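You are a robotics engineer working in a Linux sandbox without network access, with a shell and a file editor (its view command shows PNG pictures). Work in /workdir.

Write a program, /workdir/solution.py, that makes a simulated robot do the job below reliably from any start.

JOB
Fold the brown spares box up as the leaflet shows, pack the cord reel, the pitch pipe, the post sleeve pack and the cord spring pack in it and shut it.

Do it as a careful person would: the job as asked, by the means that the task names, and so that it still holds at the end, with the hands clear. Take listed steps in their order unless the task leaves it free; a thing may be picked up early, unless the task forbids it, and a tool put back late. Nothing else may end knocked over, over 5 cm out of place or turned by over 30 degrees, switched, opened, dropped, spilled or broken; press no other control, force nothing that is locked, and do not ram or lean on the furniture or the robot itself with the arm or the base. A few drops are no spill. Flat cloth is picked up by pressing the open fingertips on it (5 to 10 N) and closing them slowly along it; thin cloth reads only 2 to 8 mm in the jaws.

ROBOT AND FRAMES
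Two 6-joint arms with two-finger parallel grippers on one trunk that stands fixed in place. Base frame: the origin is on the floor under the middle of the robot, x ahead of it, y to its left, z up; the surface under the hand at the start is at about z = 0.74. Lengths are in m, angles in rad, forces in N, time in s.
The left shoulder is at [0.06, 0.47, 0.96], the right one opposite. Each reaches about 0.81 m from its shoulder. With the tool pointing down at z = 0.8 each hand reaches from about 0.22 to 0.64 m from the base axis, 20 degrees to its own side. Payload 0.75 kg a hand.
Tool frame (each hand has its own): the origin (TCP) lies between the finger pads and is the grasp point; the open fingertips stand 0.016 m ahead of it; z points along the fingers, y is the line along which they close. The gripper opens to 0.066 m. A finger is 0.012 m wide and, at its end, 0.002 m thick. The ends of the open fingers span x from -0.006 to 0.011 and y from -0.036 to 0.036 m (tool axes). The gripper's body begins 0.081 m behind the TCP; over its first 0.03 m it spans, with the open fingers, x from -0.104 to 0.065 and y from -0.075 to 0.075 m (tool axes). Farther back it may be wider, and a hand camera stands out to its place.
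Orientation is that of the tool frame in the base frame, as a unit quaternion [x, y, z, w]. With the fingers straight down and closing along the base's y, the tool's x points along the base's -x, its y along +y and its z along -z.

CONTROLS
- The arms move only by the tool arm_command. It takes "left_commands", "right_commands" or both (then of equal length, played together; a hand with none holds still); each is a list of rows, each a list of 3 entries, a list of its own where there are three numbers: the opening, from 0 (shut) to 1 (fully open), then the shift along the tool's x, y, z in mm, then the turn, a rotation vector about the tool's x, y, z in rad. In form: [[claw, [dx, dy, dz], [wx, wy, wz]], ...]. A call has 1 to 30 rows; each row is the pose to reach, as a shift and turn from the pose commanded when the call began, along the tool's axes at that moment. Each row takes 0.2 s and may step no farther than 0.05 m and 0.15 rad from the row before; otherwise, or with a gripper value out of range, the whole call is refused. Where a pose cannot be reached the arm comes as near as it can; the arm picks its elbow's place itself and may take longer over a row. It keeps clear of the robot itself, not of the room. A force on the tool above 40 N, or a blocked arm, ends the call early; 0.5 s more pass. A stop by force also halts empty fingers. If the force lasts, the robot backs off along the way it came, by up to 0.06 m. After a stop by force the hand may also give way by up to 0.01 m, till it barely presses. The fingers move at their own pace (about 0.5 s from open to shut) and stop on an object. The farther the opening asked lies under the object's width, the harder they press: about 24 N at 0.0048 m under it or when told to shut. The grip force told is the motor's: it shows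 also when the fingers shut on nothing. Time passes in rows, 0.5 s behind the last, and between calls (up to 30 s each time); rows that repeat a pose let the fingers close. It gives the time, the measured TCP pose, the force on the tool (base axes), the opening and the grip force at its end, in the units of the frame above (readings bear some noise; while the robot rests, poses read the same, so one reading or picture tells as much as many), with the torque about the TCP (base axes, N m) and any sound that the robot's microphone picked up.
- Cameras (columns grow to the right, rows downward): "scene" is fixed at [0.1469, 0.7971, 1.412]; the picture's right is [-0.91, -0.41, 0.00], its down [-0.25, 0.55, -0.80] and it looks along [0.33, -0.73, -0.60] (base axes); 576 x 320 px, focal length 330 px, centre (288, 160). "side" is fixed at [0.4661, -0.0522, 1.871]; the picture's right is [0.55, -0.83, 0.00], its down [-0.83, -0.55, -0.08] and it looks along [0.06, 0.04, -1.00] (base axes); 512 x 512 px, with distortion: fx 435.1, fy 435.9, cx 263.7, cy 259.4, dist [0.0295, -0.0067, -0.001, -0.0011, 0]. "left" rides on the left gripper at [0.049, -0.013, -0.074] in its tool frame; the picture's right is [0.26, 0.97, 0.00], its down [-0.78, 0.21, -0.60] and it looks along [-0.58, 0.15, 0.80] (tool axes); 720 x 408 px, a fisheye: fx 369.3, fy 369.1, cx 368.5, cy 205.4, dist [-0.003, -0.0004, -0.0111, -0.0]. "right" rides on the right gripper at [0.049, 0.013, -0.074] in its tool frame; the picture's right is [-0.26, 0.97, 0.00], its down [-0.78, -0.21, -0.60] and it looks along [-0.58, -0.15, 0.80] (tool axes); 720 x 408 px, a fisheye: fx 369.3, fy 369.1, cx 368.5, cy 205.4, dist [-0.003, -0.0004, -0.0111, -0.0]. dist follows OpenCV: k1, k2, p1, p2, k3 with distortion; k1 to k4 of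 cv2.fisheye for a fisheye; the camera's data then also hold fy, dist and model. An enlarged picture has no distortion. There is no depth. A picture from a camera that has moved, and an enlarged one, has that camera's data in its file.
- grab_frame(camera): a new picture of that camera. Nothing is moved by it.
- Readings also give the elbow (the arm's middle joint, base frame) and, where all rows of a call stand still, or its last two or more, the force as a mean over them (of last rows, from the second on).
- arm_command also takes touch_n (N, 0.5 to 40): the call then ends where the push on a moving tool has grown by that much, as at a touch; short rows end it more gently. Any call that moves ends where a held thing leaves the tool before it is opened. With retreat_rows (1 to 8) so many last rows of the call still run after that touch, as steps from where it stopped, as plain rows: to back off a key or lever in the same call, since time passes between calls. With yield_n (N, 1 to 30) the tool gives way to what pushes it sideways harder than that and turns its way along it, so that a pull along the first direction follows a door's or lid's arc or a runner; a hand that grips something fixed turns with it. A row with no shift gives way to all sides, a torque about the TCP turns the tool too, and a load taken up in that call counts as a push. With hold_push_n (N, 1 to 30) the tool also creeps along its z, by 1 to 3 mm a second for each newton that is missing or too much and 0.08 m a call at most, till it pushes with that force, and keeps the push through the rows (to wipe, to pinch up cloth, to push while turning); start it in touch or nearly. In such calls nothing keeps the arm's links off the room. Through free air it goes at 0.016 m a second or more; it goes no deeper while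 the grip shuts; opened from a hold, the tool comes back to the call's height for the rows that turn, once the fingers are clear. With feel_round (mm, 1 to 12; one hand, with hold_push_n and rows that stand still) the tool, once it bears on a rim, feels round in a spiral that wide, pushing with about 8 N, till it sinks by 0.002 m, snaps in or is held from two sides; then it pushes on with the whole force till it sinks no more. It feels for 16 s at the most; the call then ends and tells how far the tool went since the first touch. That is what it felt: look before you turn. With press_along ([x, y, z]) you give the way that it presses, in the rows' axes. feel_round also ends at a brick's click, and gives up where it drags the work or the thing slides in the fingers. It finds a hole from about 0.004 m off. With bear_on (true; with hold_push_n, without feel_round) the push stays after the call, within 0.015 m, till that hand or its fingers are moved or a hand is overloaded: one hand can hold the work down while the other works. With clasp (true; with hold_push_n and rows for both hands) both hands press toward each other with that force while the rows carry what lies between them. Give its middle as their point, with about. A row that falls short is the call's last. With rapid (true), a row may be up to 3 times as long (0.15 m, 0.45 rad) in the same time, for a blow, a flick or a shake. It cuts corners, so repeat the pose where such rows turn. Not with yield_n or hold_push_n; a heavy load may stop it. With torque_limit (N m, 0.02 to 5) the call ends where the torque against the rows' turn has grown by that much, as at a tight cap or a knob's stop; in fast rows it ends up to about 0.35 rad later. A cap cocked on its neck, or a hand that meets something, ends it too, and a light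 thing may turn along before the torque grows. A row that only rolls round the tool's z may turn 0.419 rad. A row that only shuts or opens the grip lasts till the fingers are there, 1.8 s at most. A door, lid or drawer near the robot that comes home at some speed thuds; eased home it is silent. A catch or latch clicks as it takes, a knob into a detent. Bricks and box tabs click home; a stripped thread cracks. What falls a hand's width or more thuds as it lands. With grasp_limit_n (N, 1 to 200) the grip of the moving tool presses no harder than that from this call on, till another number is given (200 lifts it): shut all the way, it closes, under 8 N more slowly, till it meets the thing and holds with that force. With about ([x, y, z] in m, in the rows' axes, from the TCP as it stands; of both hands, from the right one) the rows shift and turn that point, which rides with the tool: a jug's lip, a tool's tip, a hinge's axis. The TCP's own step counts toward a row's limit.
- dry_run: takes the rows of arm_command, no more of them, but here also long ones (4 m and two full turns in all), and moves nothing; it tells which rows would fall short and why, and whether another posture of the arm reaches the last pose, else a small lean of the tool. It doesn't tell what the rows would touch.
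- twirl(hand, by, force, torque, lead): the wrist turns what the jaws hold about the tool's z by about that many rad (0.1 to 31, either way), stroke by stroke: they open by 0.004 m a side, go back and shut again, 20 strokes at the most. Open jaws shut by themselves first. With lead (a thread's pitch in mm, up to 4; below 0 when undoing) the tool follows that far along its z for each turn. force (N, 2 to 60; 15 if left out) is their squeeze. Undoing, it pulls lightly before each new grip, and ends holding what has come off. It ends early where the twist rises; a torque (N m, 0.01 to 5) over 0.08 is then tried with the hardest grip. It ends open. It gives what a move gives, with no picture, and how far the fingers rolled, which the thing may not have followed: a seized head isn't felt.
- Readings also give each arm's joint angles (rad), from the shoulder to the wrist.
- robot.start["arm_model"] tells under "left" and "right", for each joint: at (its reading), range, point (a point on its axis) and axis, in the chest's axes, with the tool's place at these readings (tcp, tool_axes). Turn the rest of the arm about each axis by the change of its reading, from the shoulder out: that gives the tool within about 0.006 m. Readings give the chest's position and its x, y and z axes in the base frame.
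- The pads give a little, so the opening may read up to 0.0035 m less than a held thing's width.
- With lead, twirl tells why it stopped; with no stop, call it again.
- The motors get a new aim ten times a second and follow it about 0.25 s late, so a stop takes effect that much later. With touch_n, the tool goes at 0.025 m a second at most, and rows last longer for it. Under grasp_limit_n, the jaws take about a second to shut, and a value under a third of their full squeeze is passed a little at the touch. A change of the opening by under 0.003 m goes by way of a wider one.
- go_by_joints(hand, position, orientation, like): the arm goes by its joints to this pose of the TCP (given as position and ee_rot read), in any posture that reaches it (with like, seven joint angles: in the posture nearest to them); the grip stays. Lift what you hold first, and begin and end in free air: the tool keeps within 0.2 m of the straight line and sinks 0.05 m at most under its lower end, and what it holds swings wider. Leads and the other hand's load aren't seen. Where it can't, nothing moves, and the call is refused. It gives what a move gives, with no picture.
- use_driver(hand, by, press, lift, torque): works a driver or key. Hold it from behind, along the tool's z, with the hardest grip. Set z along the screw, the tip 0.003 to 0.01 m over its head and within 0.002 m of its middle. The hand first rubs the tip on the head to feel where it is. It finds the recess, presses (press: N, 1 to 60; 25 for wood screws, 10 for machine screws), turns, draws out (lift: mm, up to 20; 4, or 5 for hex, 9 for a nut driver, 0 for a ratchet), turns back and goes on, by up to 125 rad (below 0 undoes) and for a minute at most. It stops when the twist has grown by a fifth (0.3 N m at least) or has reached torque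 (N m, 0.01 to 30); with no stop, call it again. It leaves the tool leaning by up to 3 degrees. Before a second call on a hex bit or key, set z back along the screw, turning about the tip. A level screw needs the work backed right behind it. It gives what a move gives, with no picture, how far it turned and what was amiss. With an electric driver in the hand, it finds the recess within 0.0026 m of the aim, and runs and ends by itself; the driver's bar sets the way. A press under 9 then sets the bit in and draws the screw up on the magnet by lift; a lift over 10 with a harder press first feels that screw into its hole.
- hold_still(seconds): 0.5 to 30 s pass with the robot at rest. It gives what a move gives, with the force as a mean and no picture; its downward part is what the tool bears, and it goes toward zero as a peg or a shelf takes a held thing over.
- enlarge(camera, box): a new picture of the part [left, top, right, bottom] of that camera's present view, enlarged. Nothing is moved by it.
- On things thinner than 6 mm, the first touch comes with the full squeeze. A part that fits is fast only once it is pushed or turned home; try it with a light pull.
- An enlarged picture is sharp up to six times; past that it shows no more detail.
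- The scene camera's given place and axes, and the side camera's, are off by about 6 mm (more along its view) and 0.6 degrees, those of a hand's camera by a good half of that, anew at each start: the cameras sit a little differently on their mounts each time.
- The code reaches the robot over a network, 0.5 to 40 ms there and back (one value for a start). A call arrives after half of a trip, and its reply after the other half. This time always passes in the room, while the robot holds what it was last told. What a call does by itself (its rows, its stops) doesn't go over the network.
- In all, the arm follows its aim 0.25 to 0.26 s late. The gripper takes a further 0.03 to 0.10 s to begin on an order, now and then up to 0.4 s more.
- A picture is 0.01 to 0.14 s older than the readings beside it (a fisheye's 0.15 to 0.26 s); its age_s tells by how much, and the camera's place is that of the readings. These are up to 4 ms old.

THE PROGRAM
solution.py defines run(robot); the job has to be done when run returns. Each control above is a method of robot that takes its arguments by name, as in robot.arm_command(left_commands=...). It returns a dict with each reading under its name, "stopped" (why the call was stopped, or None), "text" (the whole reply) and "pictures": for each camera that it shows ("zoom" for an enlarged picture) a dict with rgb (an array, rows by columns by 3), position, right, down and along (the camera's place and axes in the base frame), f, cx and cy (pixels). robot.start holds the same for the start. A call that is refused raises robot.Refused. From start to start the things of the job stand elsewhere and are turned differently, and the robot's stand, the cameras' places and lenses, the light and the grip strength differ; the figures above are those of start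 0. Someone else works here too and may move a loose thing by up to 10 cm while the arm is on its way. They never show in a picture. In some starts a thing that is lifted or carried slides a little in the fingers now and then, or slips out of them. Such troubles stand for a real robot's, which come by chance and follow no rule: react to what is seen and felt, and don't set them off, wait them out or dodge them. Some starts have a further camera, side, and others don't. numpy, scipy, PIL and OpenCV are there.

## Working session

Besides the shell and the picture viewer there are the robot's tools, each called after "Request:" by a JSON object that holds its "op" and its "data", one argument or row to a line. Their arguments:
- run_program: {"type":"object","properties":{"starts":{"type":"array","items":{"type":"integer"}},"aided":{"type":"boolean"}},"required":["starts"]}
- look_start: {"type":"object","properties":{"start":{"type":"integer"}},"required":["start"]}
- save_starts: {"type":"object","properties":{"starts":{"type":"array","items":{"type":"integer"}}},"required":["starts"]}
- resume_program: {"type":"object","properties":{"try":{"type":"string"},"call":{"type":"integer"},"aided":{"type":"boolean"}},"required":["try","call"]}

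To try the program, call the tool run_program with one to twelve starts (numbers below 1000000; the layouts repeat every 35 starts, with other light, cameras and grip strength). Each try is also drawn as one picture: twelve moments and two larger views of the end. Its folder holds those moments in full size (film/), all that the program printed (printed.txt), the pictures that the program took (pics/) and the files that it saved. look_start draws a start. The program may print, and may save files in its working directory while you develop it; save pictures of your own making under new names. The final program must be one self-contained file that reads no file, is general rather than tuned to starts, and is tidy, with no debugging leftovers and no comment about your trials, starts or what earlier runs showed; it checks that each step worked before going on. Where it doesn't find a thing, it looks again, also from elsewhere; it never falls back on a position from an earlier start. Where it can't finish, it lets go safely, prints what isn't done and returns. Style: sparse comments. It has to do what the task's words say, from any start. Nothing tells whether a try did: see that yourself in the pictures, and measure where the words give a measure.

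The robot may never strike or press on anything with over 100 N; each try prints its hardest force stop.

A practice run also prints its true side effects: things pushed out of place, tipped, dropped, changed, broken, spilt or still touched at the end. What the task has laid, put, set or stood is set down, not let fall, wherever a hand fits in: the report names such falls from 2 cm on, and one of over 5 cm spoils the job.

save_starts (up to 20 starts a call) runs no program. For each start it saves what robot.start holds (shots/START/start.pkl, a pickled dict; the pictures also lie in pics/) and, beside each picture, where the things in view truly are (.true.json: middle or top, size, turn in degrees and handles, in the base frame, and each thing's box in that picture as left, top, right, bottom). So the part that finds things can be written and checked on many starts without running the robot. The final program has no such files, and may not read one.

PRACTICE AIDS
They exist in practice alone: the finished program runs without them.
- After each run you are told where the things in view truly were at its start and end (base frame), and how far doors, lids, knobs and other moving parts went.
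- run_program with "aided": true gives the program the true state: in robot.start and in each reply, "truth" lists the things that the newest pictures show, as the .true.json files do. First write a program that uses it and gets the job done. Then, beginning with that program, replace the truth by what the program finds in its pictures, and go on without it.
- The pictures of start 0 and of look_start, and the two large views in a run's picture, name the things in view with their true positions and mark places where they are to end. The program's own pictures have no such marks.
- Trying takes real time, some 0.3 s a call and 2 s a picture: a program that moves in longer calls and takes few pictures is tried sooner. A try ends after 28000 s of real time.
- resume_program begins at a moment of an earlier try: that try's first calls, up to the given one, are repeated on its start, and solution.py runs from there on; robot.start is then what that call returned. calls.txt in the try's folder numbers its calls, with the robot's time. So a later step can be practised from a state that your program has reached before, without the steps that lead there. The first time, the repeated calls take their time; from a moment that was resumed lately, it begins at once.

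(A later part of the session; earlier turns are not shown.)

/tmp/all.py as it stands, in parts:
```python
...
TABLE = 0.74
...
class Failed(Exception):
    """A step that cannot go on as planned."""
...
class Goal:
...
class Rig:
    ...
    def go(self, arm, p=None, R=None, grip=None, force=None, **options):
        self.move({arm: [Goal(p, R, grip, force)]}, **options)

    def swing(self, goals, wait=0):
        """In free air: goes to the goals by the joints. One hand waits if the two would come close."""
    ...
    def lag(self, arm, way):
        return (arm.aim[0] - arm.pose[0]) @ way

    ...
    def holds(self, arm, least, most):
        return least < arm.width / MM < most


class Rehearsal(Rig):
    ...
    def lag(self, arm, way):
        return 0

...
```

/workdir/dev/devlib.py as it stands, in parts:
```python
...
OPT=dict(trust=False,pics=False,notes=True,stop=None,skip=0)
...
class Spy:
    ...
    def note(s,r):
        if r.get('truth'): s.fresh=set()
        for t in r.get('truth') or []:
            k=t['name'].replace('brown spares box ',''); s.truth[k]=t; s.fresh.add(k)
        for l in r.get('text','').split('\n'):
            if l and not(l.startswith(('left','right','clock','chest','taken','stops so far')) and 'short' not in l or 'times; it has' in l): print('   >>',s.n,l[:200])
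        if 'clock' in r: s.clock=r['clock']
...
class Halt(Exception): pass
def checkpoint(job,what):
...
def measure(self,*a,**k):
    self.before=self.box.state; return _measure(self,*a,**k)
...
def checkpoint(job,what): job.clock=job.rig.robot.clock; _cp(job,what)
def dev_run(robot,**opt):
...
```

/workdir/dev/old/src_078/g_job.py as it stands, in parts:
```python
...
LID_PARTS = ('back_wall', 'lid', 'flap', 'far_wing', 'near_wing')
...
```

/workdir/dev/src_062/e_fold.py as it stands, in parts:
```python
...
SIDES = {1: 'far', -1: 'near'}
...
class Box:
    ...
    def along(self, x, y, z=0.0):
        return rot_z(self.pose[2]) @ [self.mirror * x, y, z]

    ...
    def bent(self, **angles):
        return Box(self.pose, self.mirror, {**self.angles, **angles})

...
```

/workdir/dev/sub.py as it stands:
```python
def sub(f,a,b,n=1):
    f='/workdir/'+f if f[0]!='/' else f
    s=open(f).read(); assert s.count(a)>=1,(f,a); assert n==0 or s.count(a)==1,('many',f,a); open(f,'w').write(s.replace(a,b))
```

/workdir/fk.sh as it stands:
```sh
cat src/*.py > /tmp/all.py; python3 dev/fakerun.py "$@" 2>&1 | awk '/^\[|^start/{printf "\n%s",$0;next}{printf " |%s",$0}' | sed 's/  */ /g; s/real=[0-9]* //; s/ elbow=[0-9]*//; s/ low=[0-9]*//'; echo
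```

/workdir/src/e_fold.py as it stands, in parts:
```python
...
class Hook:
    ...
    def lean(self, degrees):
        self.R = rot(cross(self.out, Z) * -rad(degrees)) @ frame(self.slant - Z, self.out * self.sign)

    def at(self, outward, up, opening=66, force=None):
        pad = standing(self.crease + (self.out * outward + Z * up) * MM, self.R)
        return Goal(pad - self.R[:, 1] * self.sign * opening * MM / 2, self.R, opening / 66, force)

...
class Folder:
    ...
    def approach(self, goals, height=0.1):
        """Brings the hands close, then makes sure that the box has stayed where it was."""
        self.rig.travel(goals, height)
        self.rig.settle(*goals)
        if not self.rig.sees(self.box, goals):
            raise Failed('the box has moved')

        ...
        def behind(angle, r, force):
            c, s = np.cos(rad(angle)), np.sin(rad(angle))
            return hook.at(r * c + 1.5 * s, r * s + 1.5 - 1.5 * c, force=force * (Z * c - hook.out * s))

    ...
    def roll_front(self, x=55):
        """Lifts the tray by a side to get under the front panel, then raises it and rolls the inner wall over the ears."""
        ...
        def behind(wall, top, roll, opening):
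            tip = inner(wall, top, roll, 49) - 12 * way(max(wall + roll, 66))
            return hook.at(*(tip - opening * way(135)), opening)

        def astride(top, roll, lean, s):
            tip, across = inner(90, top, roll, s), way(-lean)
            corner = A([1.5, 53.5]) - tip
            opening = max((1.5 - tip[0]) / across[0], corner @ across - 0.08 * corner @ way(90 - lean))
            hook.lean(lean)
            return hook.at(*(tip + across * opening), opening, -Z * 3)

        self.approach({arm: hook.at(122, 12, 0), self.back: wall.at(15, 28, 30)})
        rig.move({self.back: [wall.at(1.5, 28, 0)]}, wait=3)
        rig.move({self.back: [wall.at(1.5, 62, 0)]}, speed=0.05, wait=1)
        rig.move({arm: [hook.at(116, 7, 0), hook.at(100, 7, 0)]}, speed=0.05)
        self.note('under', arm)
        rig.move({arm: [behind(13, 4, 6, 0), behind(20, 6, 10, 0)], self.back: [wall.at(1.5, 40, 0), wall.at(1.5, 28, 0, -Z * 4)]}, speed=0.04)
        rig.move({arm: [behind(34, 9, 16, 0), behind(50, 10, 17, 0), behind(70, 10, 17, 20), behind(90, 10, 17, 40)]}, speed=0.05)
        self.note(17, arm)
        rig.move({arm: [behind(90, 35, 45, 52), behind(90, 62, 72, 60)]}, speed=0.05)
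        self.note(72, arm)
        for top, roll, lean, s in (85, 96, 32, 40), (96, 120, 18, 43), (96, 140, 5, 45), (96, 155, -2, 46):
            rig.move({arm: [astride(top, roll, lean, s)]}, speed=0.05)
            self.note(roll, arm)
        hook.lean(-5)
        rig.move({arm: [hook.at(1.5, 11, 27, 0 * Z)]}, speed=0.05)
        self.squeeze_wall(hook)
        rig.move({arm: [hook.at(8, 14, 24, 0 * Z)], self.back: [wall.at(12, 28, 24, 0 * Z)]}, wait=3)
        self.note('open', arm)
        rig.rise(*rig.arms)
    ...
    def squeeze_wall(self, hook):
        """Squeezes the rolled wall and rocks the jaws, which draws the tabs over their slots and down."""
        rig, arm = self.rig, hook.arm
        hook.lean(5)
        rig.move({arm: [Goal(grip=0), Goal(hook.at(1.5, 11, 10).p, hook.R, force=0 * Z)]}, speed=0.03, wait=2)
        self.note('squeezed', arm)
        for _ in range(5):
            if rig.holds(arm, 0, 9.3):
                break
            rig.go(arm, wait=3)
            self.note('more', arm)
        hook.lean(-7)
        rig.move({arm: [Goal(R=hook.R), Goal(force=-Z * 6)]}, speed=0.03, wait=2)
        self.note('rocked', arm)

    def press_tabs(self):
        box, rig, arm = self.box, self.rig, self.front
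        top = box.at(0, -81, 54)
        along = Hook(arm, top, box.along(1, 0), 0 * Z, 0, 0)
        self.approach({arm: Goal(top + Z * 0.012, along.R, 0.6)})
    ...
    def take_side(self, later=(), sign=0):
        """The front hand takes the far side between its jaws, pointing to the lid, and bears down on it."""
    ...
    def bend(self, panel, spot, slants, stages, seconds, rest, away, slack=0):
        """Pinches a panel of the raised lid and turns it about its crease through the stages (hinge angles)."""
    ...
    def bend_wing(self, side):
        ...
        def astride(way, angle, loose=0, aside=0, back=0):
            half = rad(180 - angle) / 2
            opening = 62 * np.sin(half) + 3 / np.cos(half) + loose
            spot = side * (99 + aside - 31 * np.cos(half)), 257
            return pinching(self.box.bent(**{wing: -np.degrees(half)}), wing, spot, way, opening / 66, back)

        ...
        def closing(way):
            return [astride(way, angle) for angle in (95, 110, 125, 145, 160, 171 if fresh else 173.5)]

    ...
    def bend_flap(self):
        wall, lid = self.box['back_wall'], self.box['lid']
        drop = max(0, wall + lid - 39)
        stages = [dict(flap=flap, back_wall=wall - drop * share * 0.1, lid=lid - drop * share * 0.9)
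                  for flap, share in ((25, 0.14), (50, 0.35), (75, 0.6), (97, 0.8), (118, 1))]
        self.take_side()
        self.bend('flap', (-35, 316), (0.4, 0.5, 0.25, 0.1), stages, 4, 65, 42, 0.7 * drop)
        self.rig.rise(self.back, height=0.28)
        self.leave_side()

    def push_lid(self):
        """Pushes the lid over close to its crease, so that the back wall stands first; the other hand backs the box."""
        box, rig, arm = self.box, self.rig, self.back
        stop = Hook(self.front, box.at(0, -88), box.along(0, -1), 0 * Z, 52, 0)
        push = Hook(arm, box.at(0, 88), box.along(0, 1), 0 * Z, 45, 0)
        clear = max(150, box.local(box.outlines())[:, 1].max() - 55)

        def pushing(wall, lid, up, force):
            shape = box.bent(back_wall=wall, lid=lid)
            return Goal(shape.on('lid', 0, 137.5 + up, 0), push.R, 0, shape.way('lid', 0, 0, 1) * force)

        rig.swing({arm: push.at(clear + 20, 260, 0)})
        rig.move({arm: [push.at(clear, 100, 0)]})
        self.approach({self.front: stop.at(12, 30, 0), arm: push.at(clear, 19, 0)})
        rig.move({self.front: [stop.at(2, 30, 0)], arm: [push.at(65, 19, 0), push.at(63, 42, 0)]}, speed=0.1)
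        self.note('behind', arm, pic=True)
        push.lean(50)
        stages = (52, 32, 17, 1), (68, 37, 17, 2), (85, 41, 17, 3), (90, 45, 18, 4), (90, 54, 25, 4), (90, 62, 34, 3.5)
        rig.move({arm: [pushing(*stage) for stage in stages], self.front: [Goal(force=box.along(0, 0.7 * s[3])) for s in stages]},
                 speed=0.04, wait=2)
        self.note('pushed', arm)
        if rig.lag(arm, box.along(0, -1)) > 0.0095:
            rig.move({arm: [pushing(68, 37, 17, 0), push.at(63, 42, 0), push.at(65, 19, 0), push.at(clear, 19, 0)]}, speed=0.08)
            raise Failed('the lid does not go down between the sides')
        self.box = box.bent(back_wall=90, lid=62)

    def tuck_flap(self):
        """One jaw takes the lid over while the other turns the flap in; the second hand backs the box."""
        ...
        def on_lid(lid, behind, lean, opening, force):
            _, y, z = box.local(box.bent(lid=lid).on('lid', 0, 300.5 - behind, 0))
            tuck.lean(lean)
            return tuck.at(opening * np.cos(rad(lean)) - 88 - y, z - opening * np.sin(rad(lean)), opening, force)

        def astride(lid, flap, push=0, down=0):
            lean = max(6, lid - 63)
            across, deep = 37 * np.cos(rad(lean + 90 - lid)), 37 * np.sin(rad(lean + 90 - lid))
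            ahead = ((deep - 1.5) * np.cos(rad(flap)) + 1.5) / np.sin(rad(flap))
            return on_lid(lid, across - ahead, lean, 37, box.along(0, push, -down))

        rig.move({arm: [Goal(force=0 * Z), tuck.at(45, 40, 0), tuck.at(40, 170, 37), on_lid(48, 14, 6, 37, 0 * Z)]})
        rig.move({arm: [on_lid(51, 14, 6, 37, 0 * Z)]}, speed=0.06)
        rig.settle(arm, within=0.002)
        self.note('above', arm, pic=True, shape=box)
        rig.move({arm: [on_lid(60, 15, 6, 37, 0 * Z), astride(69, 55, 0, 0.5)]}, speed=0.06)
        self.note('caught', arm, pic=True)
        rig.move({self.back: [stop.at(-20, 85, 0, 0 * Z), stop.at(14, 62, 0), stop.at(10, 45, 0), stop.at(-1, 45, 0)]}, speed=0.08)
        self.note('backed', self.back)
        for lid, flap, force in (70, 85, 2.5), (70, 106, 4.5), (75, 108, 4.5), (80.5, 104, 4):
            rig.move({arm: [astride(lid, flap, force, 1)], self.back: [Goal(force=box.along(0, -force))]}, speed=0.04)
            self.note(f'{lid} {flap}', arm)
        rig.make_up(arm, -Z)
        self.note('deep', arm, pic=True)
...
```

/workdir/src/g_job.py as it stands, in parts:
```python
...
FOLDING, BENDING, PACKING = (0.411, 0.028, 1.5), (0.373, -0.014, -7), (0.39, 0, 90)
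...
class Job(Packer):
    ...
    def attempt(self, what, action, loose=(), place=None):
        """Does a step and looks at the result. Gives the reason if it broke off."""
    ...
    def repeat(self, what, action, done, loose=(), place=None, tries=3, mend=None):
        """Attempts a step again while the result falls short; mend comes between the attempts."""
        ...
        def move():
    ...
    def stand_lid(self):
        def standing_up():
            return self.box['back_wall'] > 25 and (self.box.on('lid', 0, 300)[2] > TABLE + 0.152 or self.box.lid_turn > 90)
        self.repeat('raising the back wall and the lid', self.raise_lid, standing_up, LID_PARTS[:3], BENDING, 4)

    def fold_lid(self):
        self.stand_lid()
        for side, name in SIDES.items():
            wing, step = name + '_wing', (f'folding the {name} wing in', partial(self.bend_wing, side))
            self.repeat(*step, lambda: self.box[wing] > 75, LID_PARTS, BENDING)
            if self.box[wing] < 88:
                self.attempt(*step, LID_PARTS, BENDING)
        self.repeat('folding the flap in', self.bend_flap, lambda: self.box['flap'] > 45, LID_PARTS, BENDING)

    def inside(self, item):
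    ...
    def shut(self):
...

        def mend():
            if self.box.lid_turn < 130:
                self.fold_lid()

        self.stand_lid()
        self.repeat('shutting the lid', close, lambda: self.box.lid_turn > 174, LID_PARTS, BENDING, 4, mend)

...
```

```bash
cd /workdir; python3 - <<'E'
import sys; sys.path.insert(0,'dev')
from sub import sub
sub('src/e_fold.py',"""astride(way, angle) for angle in (95, 110, 125, 145, 160, 171 if fresh else 173.5)]""","""astride(way, angle) for angle in (95, 110, 125, 145, 160, 173.5)]""")
sub('src/e_fold.py',"""        drop = max(0, wall + lid - 39)
        stages = [dict(flap=flap, back_wall=wall - drop * share * 0.1, lid=lid - drop * share * 0.9)
                  for flap, share in ((25, 0.14), (50, 0.35), (75, 0.6), (97, 0.8), (118, 1))]
        self.take_side()
        self.bend('flap', (-35, 316), (0.4, 0.5, 0.25, 0.1), stages, 4, 65, 42, 0.7 * drop)""","""        drop = max(0, wall + lid - 36)
        stages = [dict(flap=flap, back_wall=wall - drop * share * 0.1, lid=lid - drop * share * 0.9)
                  for flap, share in ((25, 0.12), (50, 0.32), (75, 0.55), (100, 0.77), (128, 1))]
        self.take_side()
        self.bend('flap', (-35, 316), (0.4, 0.5, 0.25, 0.1), stages, 9, 73, 42, 0.7 * drop)""")
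sub('src/e_fold.py',"""        rig.swing({arm: push.at(clear + 20, 260, 0)})
        rig.move({arm: [push.at(clear, 100, 0)]})
        self.approach({self.front: stop.at(12, 30, 0), arm: push.at(clear, 19, 0)})
        rig.move({self.front: [stop.at(2, 30, 0)], arm: [push.at(65, 19, 0), push.at(63, 42, 0)]}, speed=0.1)
        self.note('behind', arm, pic=True)
        push.lean(50)
        stages = (52, 32, 17, 1), (68, 37, 17, 2), (85, 41, 17, 3), (90, 45, 18, 4), (90, 54, 25, 4), (90, 62, 34, 3.5)
        rig.move({arm: [pushing(*stage) for stage in stages], self.front: [Goal(force=box.along(0, 0.7 * s[3])) for s in stages]},
                 speed=0.04, wait=2)
        self.note('pushed', arm)
        if rig.lag(arm, box.along(0, -1)) > 0.0095:
            rig.move({arm: [pushing(68, 37, 17, 0), push.at(63, 42, 0), push.at(65, 19, 0), push.at(clear, 19, 0)]}, speed=0.08)
            raise Failed('the lid does not go down between the sides')
        self.box = box.bent(back_wall=90, lid=62)
""","""        def go_through(*stages):
            rig.move({arm: [pushing(*stage) for stage in stages], self.front: [Goal(force=box.along(0, s[3])) for s in stages]},
                     speed=0.04, wait=2)
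            self.note('pushed', arm)
            self.note('stop', self.front)
            if rig.lag(arm, box.along(0, -1)) > 0.0095:
                rig.move({arm: [pushing(68, 37, 17, 0), push.at(63, 42, 0), push.at(65, 19, 0), push.at(clear, 19, 0)]}, speed=0.08)
                raise Failed('the lid does not go down between the sides')

        rig.swing({arm: push.at(clear + 20, 260, 0)})
        rig.move({arm: [push.at(clear, 100, 0)]})
        self.approach({self.front: stop.at(12, 30, 0), arm: push.at(clear, 10, 0)})
        rig.move({self.front: [stop.at(2, 30, 0)], arm: [push.at(clear - 55, 10, 0), push.at(65, 19, 0), push.at(63, 42, 0)]}, speed=0.1)
        self.note('behind', arm, pic=True)
        push.lean(50)
        go_through((52, 32, 17, 1), (68, 37, 17, 2), (85, 41, 17, 3), (90, 45, 18, 4), (90, 54, 25, 4), (90, 62, 34, 3.5))
        go_through((90, 65, 50, 2.5), (90, 66, 64, 1.5), (90, 66, 58, 1))
        self.box = box.bent(back_wall=90, lid=66)
""")
sub('src/e_fold.py',"""        rig.move({arm: [Goal(force=0 * Z), tuck.at(45, 40, 0), tuck.at(40, 170, 37), on_lid(48, 14, 6, 37, 0 * Z)]})
        rig.move({arm: [on_lid(51, 14, 6, 37, 0 * Z)]}, speed=0.06)""","""        rig.move({arm: [Goal(force=0 * Z), tuck.at(50, 40, 0), tuck.at(40, 135, 0), tuck.at(45, 190, 37), on_lid(42, 14, 6, 37, 0 * Z)]})
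        rig.move({arm: [on_lid(52, 14, 6, 37, 0 * Z)]}, speed=0.06)""")
sub('src/e_fold.py',"astride(69, 55, 0, 0.5)]","astride(69, 45, 0, 0.5)]")
sub('src/g_job.py',"""                mend()
""","""                mend(reason)
""")
sub('src/g_job.py',"> TABLE + 0.152 or","> TABLE + 0.139 or")
sub('src/g_job.py',"""    def fold_lid(self):
        self.stand_lid()
        for side, name in SIDES.items():
            wing, step = name + '_wing', (f'folding the {name} wing in', partial(self.bend_wing, side))
            self.repeat(*step, lambda: self.box[wing] > 75, LID_PARTS, BENDING)
            if self.box[wing] < 88:
                self.attempt(*step, LID_PARTS, BENDING)
        self.repeat('folding the flap in', self.bend_flap, lambda: self.box['flap'] > 45, LID_PARTS, BENDING)
""","""    def fold_in(self, panel, action, least, wanted):
        what = f'folding the {panel.replace("_", " ")} in'
        self.repeat(what, action, lambda: self.box[panel] > least, LID_PARTS, BENDING)
        if self.box[panel] < wanted:
            self.attempt(what, action, LID_PARTS, BENDING)

    def fold_lid(self, square=87):
        self.stand_lid()
        for side, name in SIDES.items():
            self.fold_in(name + '_wing', partial(self.bend_wing, side), 75, square)
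        self.fold_in('flap', self.bend_flap, 45, 63)
""")
sub('src/g_job.py',"""        def mend():
            if self.box.lid_turn < 130:
                self.fold_lid()

        self.stand_lid()
""","""        def mend(stuck):
            if self.box.lid_turn < 130:
                self.fold_lid(90 if stuck else 83)

        self.fold_lid(0)
""")
E
./fk.sh 11 | tail -5 | cut -c1-900; for n in 12 13 14 9; do echo "== $n"; sed -n '/rolling the front wall/,/folding the far back ear/p' runs/088_start$n/log.txt | grep -v "near:" | cut -c1-170 | head -36; done
```

```text
[325] t=700 packing the post sleeve pack | post sleeve pack [0.57 -0.32] -> [0.42 -0.05] lean 0 tilt 0 turn -8 | handsS=61 plat=118 -foot=-604 q4=89 box=71 hands=94
[337] t=721 packing the cord spring pack | cord spring pack [0.58 -0.41] -> [0.36 -0.05] lean 0 tilt 0 turn 80 | handsS=67 plat=108 -foot=-637 q4=88 box=109 hands=79
[349] t=743 moving the box into reach | handsS=48 plat=66 -foot=-508 q4=33 box=51 hands=151
[358] t=762 shutting the lid | handsS=42 plat=89 -foot=-468 q4=53 box=48 hands=60
[382] t=814 END
== 12
[253] t=359 real=766 rolling the front wall over
    [264] under: p [56.0 -188.0 9.0] err [0.7 -1.4 0.8] F [-7.0 -5.0 4.0] w 0.0 N 14 
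    [266] 17: p [56.0 -91.0 84.0] err [1.0 -1.0 1.4] F [-8.0 -6.0 3.0] w 39.7 N 0 
    [267] 72: p [56.0 -64.0 57.0] err [0.8 2.6 8.2] F [-6.0 -4.0 8.0] w 60.5 N 2 
    [268] 96: p [55.0 -63.0 36.0] err [0.4 0.6 0.2] F [-7.0 -4.0 6.0] w 57.3 N 1 
    [269] 120: p [56.0 -64.0 27.0] err [1.0 0.6 2.9] F [-8.0 -8.0 8.0] w 48.6 N 1 
   >> 270 stopped in row 3 (left hand): the held thing left the tool; the commanded pose is now the measured one
    [271] 140: p [53.0 -68.0 19.0] err [-2.2 0.7 2.6] F [-9.0 -6.0 3.0] w 38.4 N 2 
   >> 272 stopped in row 2 (left hand): the held thing left the tool; the commanded pose is now the measured one
    [273] 155: p [53.0 -72.0 11.0] err [-2.4 1.3 -0.3] F [-6.0 -5.0 6.0] w 28.8 N 1 
    [275] squeezed: p [51.0 -80.0 11.0] err [-3.8 3.5 -0.3] F [10.0 9.0 -5.0] w 15.0 N 19 
    [276] more: p [51.0 -80.0 11.0] err [-3.8 3.3 -0.2] F [7.0 8.0 -5.0] w 15.0 N 18 
    [277] more: p [51.0 -80.0 12.0] err [-3.8 3.1 -0.1] F [7.0 8.0 -6.0] w 14.7 N 18 
    [278] more: p [51.0 -80.0 12.0] err [-3.8 3.1 0.1] F [4.0 5.0 -5.0] w 14.4 N 17 
    [279] more: p [51.0 -80.0 12.0] err [-3.7 2.9 0.2] F [4.0 4.0 -5.0] w 14.1 N 16 
    [280] more: p [51.0 -80.0 12.0] err [-3.6 2.8 0.4] F [3.0 5.0 -5.0] w 13.8 N 16 
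    [281] rocked: p [55.0 -82.0 12.0] err [-0.5 1.3 -0.0] F [-1.0 -3.0 12.0] w 13.1 N 14 
    [282] open: p [53.0 -83.0 6.0] err [-1.9 -0.8 -6.3] F [-7.0 -9.0 0.0] w 24.3 N 1 
  [288] t=410 fit [427.8 53.1 182.9] err [-6.2 -0.9 0.8] FRONT=50(52) WT=90(56) IW=90(60) n=611/733 mis=0.003
[288] t=410 real=856 moving the box into reach
    [296] pressed: p [-0.0 -21.0 2.0] err [-0.4 -1.1 -1.8] F [-0.0 -2.0 14.0] w 0.0 N 16 
    [296] pressed: p [-4.0 242.0 3.0] err [-3.6 1.6 -0.7] F [-1.0 2.0 18.0] w 0.0 N 14 
    [297] dragged: p [-4.0 -18.0 3.0] err [-0.6 -1.8 -1.3] F [-3.0 -10.0 10.0] w 0.0 N 16 
    [297] dragged: p [-7.0 246.0 4.0] err [-2.6 1.3 -0.1] F [7.0 -8.0 2.0] w 0.0 N 14 
    [298] dragged: p [-9.0 -11.0 3.0] err [-1.2 -2.6 -1.3] F [-4.0 -9.0 7.0] w 0.0 N 16 
    [298] dragged: p [-12.0 252.0 4.0] err [-0.5 0.5 -0.2] F [9.0 -6.0 2.0] w 0.0 N 14 
    [299] dragged: p [-18.0 5.0 3.0] err [-0.3 1.2 -1.2] F [-2.0 -8.0 7.0] w 0.0 N 16 
    [299] dragged: p [-23.0 266.0 4.0] err [1.5 1.4 -0.3] F [8.0 -5.0 3.0] w 0.0 N 14 
    [300] dragged: p [-18.0 6.0 3.0] err [-0.7 2.1 -1.3] F [1.0 -3.0 8.0] w 0.0 N 16 
    [300] dragged: p [-23.0 266.0 4.0] err [0.6 1.9 -0.1] F [8.0 -2.0 2.0] w 0.0 N 14 
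  [305] t=428 fit [415.6 29.9 182.1] err [-6.4 -1.1 0.9] WT=90(56) IW=90(60) n=593/687 mis=0.002
[305] t=428 real=895 rolling the front wall over
    [316] under: p [52.0 -189.0 6.0] err [-2.9 -2.6 -2.4] F [-7.0 -2.0 4.0] w 0.0 N 14 
    [318] 17: p [53.0 -92.0 79.0] err [-2.5 -1.5 -3.1] F [-8.0 -4.0 3.0] w 40.0 N 0 
    [319] 72: p [63.0 -73.0 70.0] err [8.0 -5.6 21.7] F [-15.0 -21.0 26.0] w 58.6 N 0 
   >> 320 stopped in row 3 (left hand): the force on the tool passed its limit at 40 N (the readings are from after the stop); the commanded pose is now the measured one
== 13
[347] t=466 real=945 rolling the front wall over
    [356] under: p [56.0 -189.0 8.0] err [0.7 -2.0 -0.2] F [-6.0 -4.0 4.0] w 0.0 N 18 
    [358] 17: p [57.0 -91.0 84.0] err [2.0 -0.7 2.0] F [-6.0 -5.0 4.0] w 39.8 N 0 
    [359] 72: p [58.0 -66.0 58.0] err [2.8 1.5 9.0] F [-7.0 -6.0 8.0] w 60.6 N 2 
    [360] 96: p [57.0 -64.0 39.0] err [2.1 -0.4 2.9] F [-6.0 -3.0 5.0] w 57.1 N 1 
    [361] 120: p [56.0 -65.0 28.0] err [1.4 -0.0 3.1] F [-7.0 -6.0 6.0] w 48.5 N 0 
    [362] 140: p [56.0 -68.0 20.0] err [0.8 1.4 3.1] F [-7.0 -7.0 5.0] w 39.1 N 2 
    [363] 155: p [56.0 -72.0 15.0] err [0.7 1.4 3.5] F [-8.0 -7.0 5.0] w 29.9 N 2 
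   >> 364 stopped in row 1 (left hand): the held thing left the tool; the commanded pose is now the measured one
    [366] squeezed: p [55.0 -82.0 14.0] err [-0.1 1.1 2.2] F [9.0 9.0 -4.0] w 11.8 N 20 
    [367] more: p [55.0 -82.0 14.0] err [-0.2 0.8 2.2] F [8.0 8.0 -5.0] w 11.6 N 21 
    [368] more: p [55.0 -83.0 14.0] err [0.0 0.2 2.4] F [7.0 6.0 -5.0] w 10.8 N 18 
    [369] more: p [55.0 -83.0 14.0] err [0.0 -0.1 2.4] F [6.0 6.0 -3.0] w 10.3 N 18 
    [370] more: p [55.0 -83.0 14.0] err [0.0 -0.3 2.4] F [3.0 2.0 -5.0] w 10.2 N 17 
    [371] more: p [55.0 -84.0 14.0] err [0.0 -0.4 2.6] F [2.0 3.0 -5.0] w 10.1 N 17 
    [372] rocked: p [56.0 -85.0 13.0] err [1.1 -2.2 1.6] F [-9.0 -10.0 10.0] w 9.3 N 23 
    [373] open: p [53.0 -85.0 6.0] err [-2.2 -2.8 -6.4] F [-4.0 -3.0 -1.0] w 24.3 N 0 
  [379] t=514 fit [428.6 35.0 183.1] err [1.6 5.0 0.6] FRONT=88(90) WT=90(75) IW=90(104) n=706/799 mis=0.002
[379] t=514 real=1019 pressing the tabs home
   >> 386 heard: click, click
    [386] press: p [-2.0 -82.0 53.0] err [-2.3 -0.8 -0.7] F [-2.0 -2.0 21.0] w 39.6 N 0 
  [391] t=526 fit [428.2 36.0 183.1] err [1.2 6.0 0.6]  n=700/791 mis=0.002
[391] t=526 real=1035 folding the far back ear in
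== 14
[268] t=377 real=771 rolling the front wall over
    [279] under: p [55.0 -187.0 9.0] err [0.3 -0.3 0.2] F [-7.0 -3.0 3.0] w 0.0 N 17 
    [281] 17: p [56.0 -91.0 84.0] err [1.0 -0.6 1.5] F [-8.0 -7.0 4.0] w 39.5 N 0 
    [282] 72: p [57.0 -68.0 52.0] err [2.4 -0.7 3.7] F [-6.0 -7.0 6.0] w 60.5 N 0 
    [283] 96: p [57.0 -66.0 36.0] err [2.4 -1.8 -0.2] F [-6.0 -7.0 5.0] w 57.0 N 1 
    [284] 120: p [55.0 -65.0 26.0] err [0.0 0.2 1.0] F [-7.0 -7.0 6.0] w 47.8 N 2 
    [285] 140: p [55.0 -68.0 19.0] err [0.2 1.3 2.0] F [-8.0 -8.0 6.0] w 38.7 N 1 
    [286] 155: p [55.0 -72.0 13.0] err [0.2 1.2 2.1] F [-9.0 -10.0 5.0] w 29.4 N 2 
   >> 287 stopped in row 1 (left hand): the held thing left the tool; the commanded pose is now the measured one
    [289] squeezed: p [53.0 -82.0 13.0] err [-1.8 0.7 1.7] F [-1.0 1.0 -4.0] w 12.2 N 18 
    [290] more: p [53.0 -83.0 14.0] err [-1.9 0.5 2.0] F [-0.0 1.0 -5.0] w 12.2 N 18 
    [291] more: p [53.0 -83.0 14.0] err [-1.8 0.3 2.2] F [1.0 1.0 -4.0] w 11.8 N 17 
    [292] more: p [53.0 -83.0 14.0] err [-1.8 -0.4 2.3] F [2.0 0.0 -5.0] w 10.9 N 16 
    [293] more: p [53.0 -84.0 14.0] err [-1.6 -0.5 2.4] F [0.0 0.0 -4.0] w 10.6 N 15 
    [294] more: p [53.0 -84.0 14.0] err [-1.6 -0.6 2.5] F [1.0 0.0 -5.0] w 10.4 N 14 
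    [295] rocked: p [55.0 -85.0 12.0] err [-0.2 -2.0 0.2] F [-6.0 -7.0 10.0] w 9.1 N 21 
    [296] open: p [53.0 -84.0 10.0] err [-1.9 -1.7 -2.9] F [-9.0 -11.0 1.0] w 24.2 N 0 
  [302] t=426 fit [433.4 32.6 183.4] err [0.4 3.6 0.8] FRONT=89(90) WT=90(75) IW=90(104) n=630/723 mis=0.002
[302] t=426 real=860 pressing the tabs home
   >> 309 heard: click, click
    [309] press: p [-2.0 -83.0 54.0] err [-2.0 -1.5 0.4] F [4.0 4.0 25.0] w 40.2 N 0 
  [314] t=439 fit [433.4 32.3 183.4] err [1.4 2.3 0.5]  n=648/766 mis=0.002
[314] t=439 real=884 folding the far back ear in
== 9
[272] t=376 real=742 rolling the front wall over
    [283] under: p [54.0 -187.0 9.0] err [-0.9 -0.2 0.4] F [-6.0 -5.0 5.0] w 0.0 N 16 
    [285] 17: p [54.0 -89.0 85.0] err [-1.5 1.2 2.5] F [-7.0 -6.0 5.0] w 39.7 N 0 
    [286] 72: p [55.0 -62.0 56.0] err [-0.3 4.7 7.3] F [-8.0 -5.0 9.0] w 60.6 N 2 
    [287] 96: p [55.0 -63.0 37.0] err [-0.1 1.2 0.7] F [-6.0 -5.0 5.0] w 57.4 N 1 
    [288] 120: p [53.0 -61.0 25.0] err [-1.8 3.6 0.5] F [-7.0 -5.0 5.0] w 48.8 N 1 
   >> 289 stopped in row 3 (left hand): the held thing left the tool; the commanded pose is now the measured one
    [290] 140: p [53.0 -65.0 17.0] err [-2.5 3.7 0.3] F [-6.0 -5.0 5.0] w 38.6 N 1 
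   >> 291 stopped in row 2 (left hand): the held thing left the tool; the commanded pose is now the measured one
    [292] 155: p [52.0 -71.0 11.0] err [-2.9 2.5 -0.6] F [-6.0 -4.0 4.0] w 29.1 N 1 
    [294] squeezed: p [52.0 -81.0 11.0] err [-3.3 2.5 -0.2] F [9.0 10.0 -4.0] w 9.1 N 19 
   >> 295 heard: click, click
    [295] rocked: p [53.0 -82.0 10.0] err [-2.0 0.9 -1.5] F [-8.0 -12.0 10.0] w 9.3 N 19 
    [296] open: p [53.0 -81.0 9.0] err [-1.6 1.9 -3.7] F [-7.0 -8.0 0.0] w 24.3 N 0 
  [302] t=420 fit [412.7 29.5 183.1] err [-2.3 0.5 -0.2] FRONT=89(90) WT=90(80) IW=90(99) n=646/750 mis=0.001
[302] t=420 real=822 pressing the tabs home
    [310] press: p [-1.0 -83.0 54.0] err [-1.2 -2.2 -0.5] F [2.0 1.0 23.0] w 39.5 N 0 
  [315] t=433 fit [413.2 30.0 183.1] err [-1.8 1.0 -0.3]  n=630/729 mis=0.001
[315] t=433 real=846 folding the far back ear in
```

```bash
cd /workdir; python3 - <<'E'
import sys; sys.path.insert(0,'dev')
from sub import sub
sub('src/e_fold.py',"""        self.approach({arm: hook.at(122, 12, 0), self.back: wall.at(15, 28, 30)})
        rig.move({self.back: [wall.at(1.5, 28, 0)]}, wait=3)
        rig.move({self.back: [wall.at(1.5, 62, 0)]}, speed=0.05, wait=1)
        rig.move({arm: [hook.at(116, 7, 0), hook.at(100, 7, 0)]}, speed=0.05)
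        self.note('under', arm)
        rig.move({arm: [behind(13, 4, 6, 0), behind(20, 6, 10, 0)], self.back: [wall.at(1.5, 40, 0), wall.at(1.5, 28, 0, -Z * 4)]}, speed=0.04)
        rig.move({arm: [behind(34, 9, 16, 0), behind(50, 10, 17, 0), behind(70, 10, 17, 20), behind(90, 10, 17, 40)]}, speed=0.05)
        self.note(17, arm)
        rig.move({arm: [behind(90, 35, 45, 52), behind(90, 62, 72, 60)]}, speed=0.05)
        self.note(72, arm)
""","""        flat = box['front_wall'] < 35
        self.approach({arm: hook.at(122, 12, 0) if flat else hook.at(54, 22, 66), self.back: wall.at(15, 28, 30)})
        rig.move({self.back: [wall.at(1.5, 28, 0)]}, wait=3)
        if flat:
            rig.move({self.back: [wall.at(1.5, 62, 0)]}, speed=0.05, wait=1)
            rig.move({arm: [hook.at(116, 7, 0), hook.at(100, 7, 0)]}, speed=0.05)
            self.note('under', arm)
            rig.move({arm: [behind(13, 4, 6, 0), behind(20, 6, 10, 0)], self.back: [wall.at(1.5, 40, 0), wall.at(1.5, 28, 0, -Z * 4)]}, speed=0.04)
            rig.move({arm: [behind(34, 9, 16, 0), behind(50, 10, 17, 0), behind(70, 10, 17, 20), behind(90, 10, 17, 40)]}, speed=0.05)
            self.note(17, arm)
            rig.move({arm: [behind(90, 35, 45, 52), behind(90, 62, 72, 60)]}, speed=0.05)
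        else:
            rig.move({arm: [hook.at(24, 27), hook.at(13, 32), hook.at(1.5, 32)], self.back: [Goal(force=-Z * 4)]}, speed=0.05)
        self.note(72, arm, pic=True)
""")
sub('src/e_fold.py',"""        hook.lean(5)
        rig.move({arm: [Goal(grip=0), Goal(hook.at(1.5, 11, 10).p, hook.R, force=0 * Z)]}, speed=0.03, wait=2)
        self.note('squeezed', arm)
        for _ in range(5):
            if rig.holds(arm, 0, 9.3):
                break
            rig.go(arm, wait=3)
            self.note('more', arm)
        hook.lean(-7)
        rig.move({arm: [Goal(R=hook.R), Goal(force=-Z * 6)]}, speed=0.03, wait=2)
        self.note('rocked', arm)
""","""        hook.lean(5)
        rig.move({arm: [Goal(grip=0), Goal(hook.at(1.5, 11, 10).p, hook.R, force=0 * Z)]}, speed=0.03, wait=2)
        self.note('squeezed', arm)
        for k in range(8):
            if rig.holds(arm, 0, 9.8):
                break
            hook.lean(-3)
            rig.go(arm, R=hook.R, grip=0.055, speed=0.06)
            self.note('down', arm)
            hook.lean(8)
            rig.go(arm, R=hook.R, grip=0, speed=0.04, wait=2)
            self.note('up', arm)
        hook.lean(-7)
        rig.move({arm: [Goal(R=hook.R), Goal(force=-Z * 6)]}, speed=0.03, wait=2)
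        self.note('rocked', arm)
""")
E
cat > solution.py <<'E'
import sys; sys.path.insert(0,'/workdir/dev')
from devlib import *
def first(job):
    if 'front wall' in job.todo:
        OPT['show']=('front_wall','wall_top','inner_wall'); job.roll_front(); job.measure(['front_wall']); raise Halt()
    job.bend_flap(); job.measure(LID_PARTS); checkpoint(job,'shutting the lid')
    job.push_lid(); job.tuck_flap(); job.measure(LID_PARTS); raise Halt()
def run(robot): dev_run(robot,trust=False,pics=True,notes=True,show=LID_PARTS[:3],first=first)
E
./fk.sh 11 | tail -2 | cut -c1-200
```

```text
[358] t=762 shutting the lid | handsS=42 plat=89 -foot=-468 q4=53 box=48 hands=60
[382] t=814 END
```

Request:
{"op": "resume_program", "data": {
  "try": "088_start11",
  "call": 679,
  "aided": true
}}

```text
start 11: the program ran to its end; ended at 1207 s after 81 calls; force stops 0; side effects: none; picture: runs/090_start11/film.png
truly, at the start (base frame, m): brown spares box middle [0.403, -0.052, 0.741], turned 156.0 degrees; cord reel middle [0.454, 0.407, 0.751], turned -102.0 degrees; brown spares box inside top [0.402, -0.054, 0.743], turned 156.0 degrees; pitch pipe middle [0.413, 0.313, 0.749], turned 172.0 degrees; post sleeve pack middle [0.573, -0.319, 0.75], turned -82.0 degrees; cord spring pack middle [0.581, -0.412, 0.749], turned 10.0 degrees; brown spares box back wall middle [0.356, -0.154, 0.741], turned to -0.0 degrees (shut 90.0, open 0.0); brown spares box left back ear middle [0.467, -0.204, 0.741], turned to 0.0 degrees (shut 90.0, open 0.0); brown spares box lid middle [0.312, -0.252, 0.741], turned to 0.0 degrees (shut 90.0, open 0.0); brown spares box left lid wing middle [0.412, -0.301, 0.741], turned to 0.0 degrees (shut 90.0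, open 0.0); brown spares box left side middle [0.514, -0.103, 0.741], turned to 0.0 degrees (shut 90.0, open 0.0); brown spares box right back ear middle [0.245, -0.104, 0.741], turned to 0.0 degrees (shut 90.0, open 0.0); brown spares box right front ear middle [0.338, 0.101, 0.741], turned to -0.0 degrees (shut 90.0, open 0.0); brown spares box right lid wing middle [0.209, -0.209, 0.741], turned to 0.0 degrees (shut 90.0, open 0.0); brown spares box right side middle [0.291, -0.002, 0.741], turned to 0.0 degrees (shut 90.0, open 0.0); brown spares box lid flap middle [0.27, -0.345, 0.741], turned to 0.0 degrees (shut 90.0, open 0.0)
truly, at the end (base frame, m): brown spares box middle [0.378, 0.002, 0.741], turned 174.0 degrees; cord reel middle [0.415, -0.034, 0.754], turned 148.0 degrees; brown spares box inside top [0.378, 0.0, 0.743], turned 174.0 degrees; pitch pipe middle [0.417, 0.025, 0.752], turned 73.0 degrees; post sleeve pack middle [0.329, -0.024, 0.753], turned 173.0 degrees; cord spring pack middle [0.338, 0.033, 0.752], turned -7.0 degrees; brown spares box wall top middle [0.387, 0.085, 0.793], turned to 87.5 degrees (shut 90.0, open 0.0); brown spares box lid flap middle [0.386, 0.077, 0.775], turned to 88.7 degrees (shut 90.0, open 0.0); brown spares box front wall middle [0.387, 0.088, 0.767], turned to 89.4 degrees (shut 90.0, open 0.0); brown spares box inner wall middle [0.387, 0.081, 0.768], turned to 91.7 degrees (shut 90.0, open 0.0); brown spares box back wall middle [0.368, -0.085, 0.767], turned to 87.9 degrees (shut 90.0, open 0.0); brown spares box lid middle [0.377, -0.005, 0.794], turned to 90.9 degrees (shut 90.0, open 0.0); brown spares box right back ear middle [0.302, -0.071, 0.766], turned to 94.6 degrees (shut 90.0, open 0.0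); brown spares box left back ear middle [0.437, -0.086, 0.767], turned to 93.6 degrees (shut 90.0, open 0.0); brown spares box right lid wing middle [0.288, 0.009, 0.775], turned to 94.9 degrees (shut 90.0, open 0.0); brown spares box left lid wing middle [0.468, -0.011, 0.775], turned to 91.7 degrees (shut 90.0, open 0.0)
truly, parts that move: brown spares box back wall turns from 90 (shut) to 0 (open) degrees: -0 at the start, -0 to 91.2 on the way, 87.9 at the end; brown spares box left back ear turns from 90 (shut) to 0 (open) degrees: 0 at the start, 0 to 109.6 on the way, 93.6 at the end; brown spares box lid turns from 90 (shut) to 0 (open) degrees: 0 at the start, 0 to 90.9 on the way, 90.9 at the end; brown spares box left lid wing turns from 90 (shut) to 0 (open) degrees: 0 at the start, 0 to 91.8 on the way, 91.7 at the end; brown spares box left side turns from 90 (shut) to 0 (open) degrees: 0 at the start, 0 to 90.5 on the way, 90.1 at the end; brown spares box right back ear turns from 90 (shut) to 0 (open) degrees: 0 at the start, 0 to 109.6 on the way, 94.6 at the end; brown spares box right front ear turns from 90 (shut) to 0 (open) degrees: -0 at the start, -0 to -0 on the way, -0 at the end; brown spares box right lid wing turns from 90 (shut) to 0 (open) degrees: 0 at the start, 0 to 95.5 on the way, 94.9 at the end
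halted
```

```bash
cd /workdir; cut -c1-200 runs/090_start11/log.txt
```

```text
resumed /workdir/runs/088_start11/state_0679.pkl
    [685] near: misfit 0.000 shift [-0.0 0.9 -0.2] 6
    [687] side taken: p [97.0 -35.0 30.0] err [0.2 1.0 1.5] F [3.0 1.0 -0.0] w 1.8 N 34 BW=42 FWG=92 NBE=91 flap=54 d[3.0 8.9 0.6]
    [691] before: p [-34.0 208.0 188.0] err [0.6 -1.2 1.3] F [1.0 -2.0 3.0] w 65.8 N 0 BW=42 lid=14 FWG=92 NW=95 flap=54 d[2.0 8.9 1.1]
    [693] pinched: p [-34.0 209.0 185.0] err [1.5 0.0 -1.4] F [-0.0 -2.0 4.0] w 1.8 N 33 BW=42 lid=14 FWG=92 NW=95 flap=54 d[2.0 9.9 0.7]
    [697] bent: p [-35.0 236.0 136.0] err [0.1 -5.2 0.7] F [-1.0 1.0 3.0] w 1.8 N 33 BW=21 lid=23 FWG=92 NW=96 flap=119 d[-0.0 5.9 1.3]
    [701] free: p [-55.0 179.0 214.0] err [-1.4 -1.3 0.8] F [-1.0 8.0 -2.0] w 32.9 N 0 BW=31 lid=14 FWG=92 NW=95 flap=70 d[1.0 8.9 0.6]
  [710] t=1143 fit [373.8 -9.9 172.8] err [-2.2 -8.9 -1.2] BW=33 lid=12(13) flap=70(70) FWG=91(92) NW=108(95) n=381/435 mis=0.003
[710] t=1143 real=87 shutting the lid
    [718] near: misfit 0.001 shift [1.9 1.6 0.1] 31
    [720] behind: p [-4.0 154.0 40.0] err [-3.9 2.9 -3.8] F [2.0 -0.0 -6.0] w 0.0 N 24 BW=52 lid=17 NBE=91 NW=95 d[2.2 8.9 0.7]
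    [722] pushed: p [2.0 60.0 68.0] err [1.9 2.7 -1.6] F [-3.0 9.0 5.0] w 0.0 N 24 BW=91 FBE=110 lid=61 NBE=110 NW=95 flap=70 d[2.2 8.9 1.2]
    [723] stop: p [1.0 -90.0 29.0] err [1.0 0.3 -2.5] F [-5.0 -8.0 1.0] w 0.0 N 25 BW=91 FBE=110 lid=61 NBE=110 NW=95 flap=70 d[2.2 8.9 1.2]
    [725] pushed: p [1.0 33.0 78.0] err [0.8 -1.5 0.5] F [4.0 -5.0 -1.0] w 0.0 N 24 BW=91 FBE=99 lid=66 NBE=99 NW=95 flap=70 d[2.2 7.9 1.2]
    [726] stop: p [1.0 -89.0 29.0] err [1.2 0.6 -2.5] F [0.0 -2.0 3.0] w 0.0 N 26 BW=91 FBE=99 lid=66 NBE=99 NW=95 flap=70 d[2.2 7.9 1.2]
    [729] above: p [-0.0 -48.0 144.0] err [-0.4 0.7 0.9] F [10.0 10.0 0.0] w 37.1 N 0 BW=91 lid=66 NW=95 flap=70 d[2.2 7.9 0.7]
    [731] caught: p [-1.0 -67.0 107.0] err [-0.9 1.8 2.0] F [5.0 5.0 1.0] w 37.1 N 0 BW=91 lid=67 NW=95 flap=70 d[2.2 7.9 0.7]
    [733] backed: p [1.0 86.0 47.0] err [1.1 -0.7 0.6] F [-5.0 4.0 4.0] w 0.0 N 24 BW=91 lid=67 NW=95 flap=70 d[2.2 9.9 1.2]
    [735] 70 85: p [-0.0 -57.0 96.0] err [-0.3 -0.7 -1.2] F [-7.0 -11.0 2.0] w 37.4 N 1 BW=91 lid=69 NW=95 flap=95 d[3.2 10.9 0.7]
    [737] 70 106: p [0.0 -50.0 95.0] err [0.2 0.4 -0.6] F [-9.0 -14.0 3.0] w 38.1 N 3 BW=90 lid=69 NW=95 flap=116 d[3.2 10.9 0.7]
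    [739] 75 108: p [1.0 -52.0 86.0] err [1.1 1.0 2.7] F [8.0 1.0 0.0] w 38.1 N 3 BW=90 lid=73 NW=95 flap=118 d[3.2 10.9 0.2]
    [741] 80.5 104: p [1.0 -56.0 71.0] err [1.1 0.7 1.0] F [9.0 2.0 -1.0] w 37.4 N 2 BW=90 lid=79 NW=95 flap=117 d[3.2 10.9 1.2]
    [742] deep: p [1.0 -56.0 71.0] err [1.1 0.7 1.0] F [9.0 2.0 -1.0] w 37.4 N 2 BW=90 lid=79 NW=95 flap=117 d[3.2 10.9 1.2]
    [743] stop: p [2.0 86.0 47.0] err [1.7 -1.4 0.7] F [-5.0 8.0 3.0] w 0.0 N 24 BW=90 lid=79 NW=95 flap=117 d[3.2 10.9 1.2]
    [745] eased: p [1.0 -63.0 71.0] err [1.2 -1.6 0.1] F [9.0 5.0 -3.0] w 37.4 N 2 BW=91 lid=79 NW=95 flap=97 d[4.2 10.9 0.7]
    [746] stop: p [3.0 85.0 47.0] err [2.5 -1.9 0.4] F [-4.0 5.0 4.0] w 0.0 N 24 BW=91 lid=79 NW=95 flap=97 d[4.2 10.9 0.7]
    [748] turned: p [-0.0 -64.0 70.0] err [-0.0 -0.7 -0.4] F [-7.0 -7.0 2.0] w 37.1 N 0 BW=90 lid=82 NW=95 flap=95 d[4.2 11.9 0.7]
    [752] pressed: p [0.0 -62.0 54.0] err [0.3 -0.3 -0.5] F [-4.0 -5.0 1.0] w 36.7 N 0 BW=90 lid=90 NW=95 flap=90 d[4.2 11.9 1.2]
    [754] free: p [1.0 -60.0 79.0] err [0.8 -0.1 0.7] F [1.0 -1.0 -4.0] w 37.1 N 0 BW=88 lid=91 NW=95 flap=89 d[4.2 11.9 0.7]
  [760] t=1206 fit [376.2 -5.5 172.7] err [-1.8 -7.5 -0.8] BW=88(88) lid=89(91) flap=88(89) FWG=94(92) NW=116(95) n=500/632 mis=0.003
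halted t=1206 real=203
```

Request:
{"op": "resume_program", "data": {
  "try": "088_start12",
  "call": 253,
  "aided": true
}}

```text
start 12: the program ran to its end; ended at 403 s after 39 calls; force stops 0; side effects: none; picture: runs/091_start12/film.png
truly, at the start (base frame, m): brown spares box middle [0.439, 0.038, 0.741], turned 166.0 degrees; cord reel middle [0.382, 0.407, 0.751], turned -105.0 degrees; brown spares box inside top [0.439, 0.036, 0.743], turned 166.0 degrees; pitch pipe middle [0.544, 0.291, 0.749], turned -113.0 degrees; post sleeve pack middle [0.504, -0.437, 0.75], turned 99.0 degrees; cord spring pack middle [0.59, -0.206, 0.749], turned 25.0 degrees; brown spares box right front ear middle [0.349, 0.177, 0.741], turned to -0.0 degrees (shut 90.0, open 0.0); brown spares box front wall middle [0.467, 0.147, 0.741], turned to -0.0 degrees (shut 90.0, open 0.0); brown spares box wall top middle [0.474, 0.175, 0.741], turned to -0.0 degrees (shut 90.0, open 0.0); brown spares box inner wall middle [0.481, 0.202, 0.741], turned to -0.0 degrees (shut 90.0, open 0.0); brown spares box right side middle [0.321, 0.068, 0.741], turned to 0.0 degrees (shut 90.0, open 0.0); brown spares box left front ear middle [0.585, 0.117, 0.741], turned to -0.0 degrees (shut 90.0, open 0.0); brown spares box right back ear middle [0.294, -0.04, 0.741], turned to 0.0 degrees (shut 90.0, open 0.0); brown spares box right lid wing middle [0.276, -0.15, 0.741], turned to 0.0 degrees (shut 90.0, open 0.0); brown spares box left side middle [0.558, 0.008, 0.741], turned to 0.0 degrees (shut 90.0, open 0.0); brown spares box back wall middle [0.412, -0.071, 0.741], turned to -0.0 degrees (shut 90.0, open 0.0)
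truly, at the end (base frame, m): brown spares box middle [0.431, 0.036, 0.741], turned -179.0 degrees; cord reel middle [0.382, 0.407, 0.751], turned -105.0 degrees; brown spares box inside top [0.431, 0.035, 0.743], turned -179.0 degrees; pitch pipe middle [0.544, 0.291, 0.749], turned -113.0 degrees; post sleeve pack middle [0.504, -0.437, 0.75], turned 99.0 degrees; cord spring pack middle [0.569, -0.327, 0.749], turned 14.0 degrees; brown spares box wall top middle [0.429, 0.12, 0.793], turned to 79.7 degrees (shut 90.0, open 0.0); brown spares box front wall middle [0.429, 0.123, 0.767], turned to 89.5 degrees (shut 90.0, open 0.0); brown spares box inner wall middle [0.429, 0.116, 0.769], turned to 99.4 degrees (shut 90.0, open 0.0); brown spares box right front ear middle [0.362, 0.119, 0.767], turned to 89.6 degrees (shut 90.0, open 0.0); brown spares box left front ear middle [0.496, 0.121, 0.766], turned to 89.6 degrees (shut 90.0, open 0.0); brown spares box right back ear middle [0.322, -0.073, 0.767], turned to -30.6 degrees (shut 90.0, open 0.0); brown spares box left back ear middle [0.542, -0.07, 0.767], turned to -27.9 degrees (shut 90.0, open 0.0); brown spares box lid middle [0.435, -0.183, 0.742], turned to -0.1 degrees (shut 90.0, open 0.0); brown spares box back wall middle [0.433, -0.076, 0.742], turned to 0.1 degrees (shut 90.0, open 0.0); brown spares box right side middle [0.334, 0.035, 0.767], turned to 90.0 degrees (shut 90.0, open 0.0)
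truly, parts that move: brown spares box right front ear turns from 90 (shut) to 0 (open) degrees: -0 at the start, -61.5 to 157.1 on the way, 89.6 at the end; brown spares box front wall turns from 90 (shut) to 0 (open) degrees: -0 at the start, -0 to 90.5 on the way, 89.5 at the end; brown spares box wall top turns from 90 (shut) to 0 (open) degrees: -0 at the start, -0 to 97.4 on the way, 79.7 at the end; brown spares box inner wall turns from 90 (shut) to 0 (open) degrees: -0 at the start, -0 to 109.7 on the way, 99.4 at the end; brown spares box right side turns from 90 (shut) to 0 (open) degrees: 0 at the start, 0 to 155.7 on the way, 90 at the end; brown spares box left front ear turns from 90 (shut) to 0 (open) degrees: -0 at the start, -55.3 to 157.2 on the way, 89.6 at the end; brown spares box right back ear turns from 90 (shut) to 0 (open) degrees: 0 at the start, -61.4 to 3.2 on the way, -30.6 at the end; brown spares box right lid wing turns from 90 (shut) to 0 (open) degrees: 0 at the start, 0 to 0.2 on the way, 0.2 at the end
halted
```

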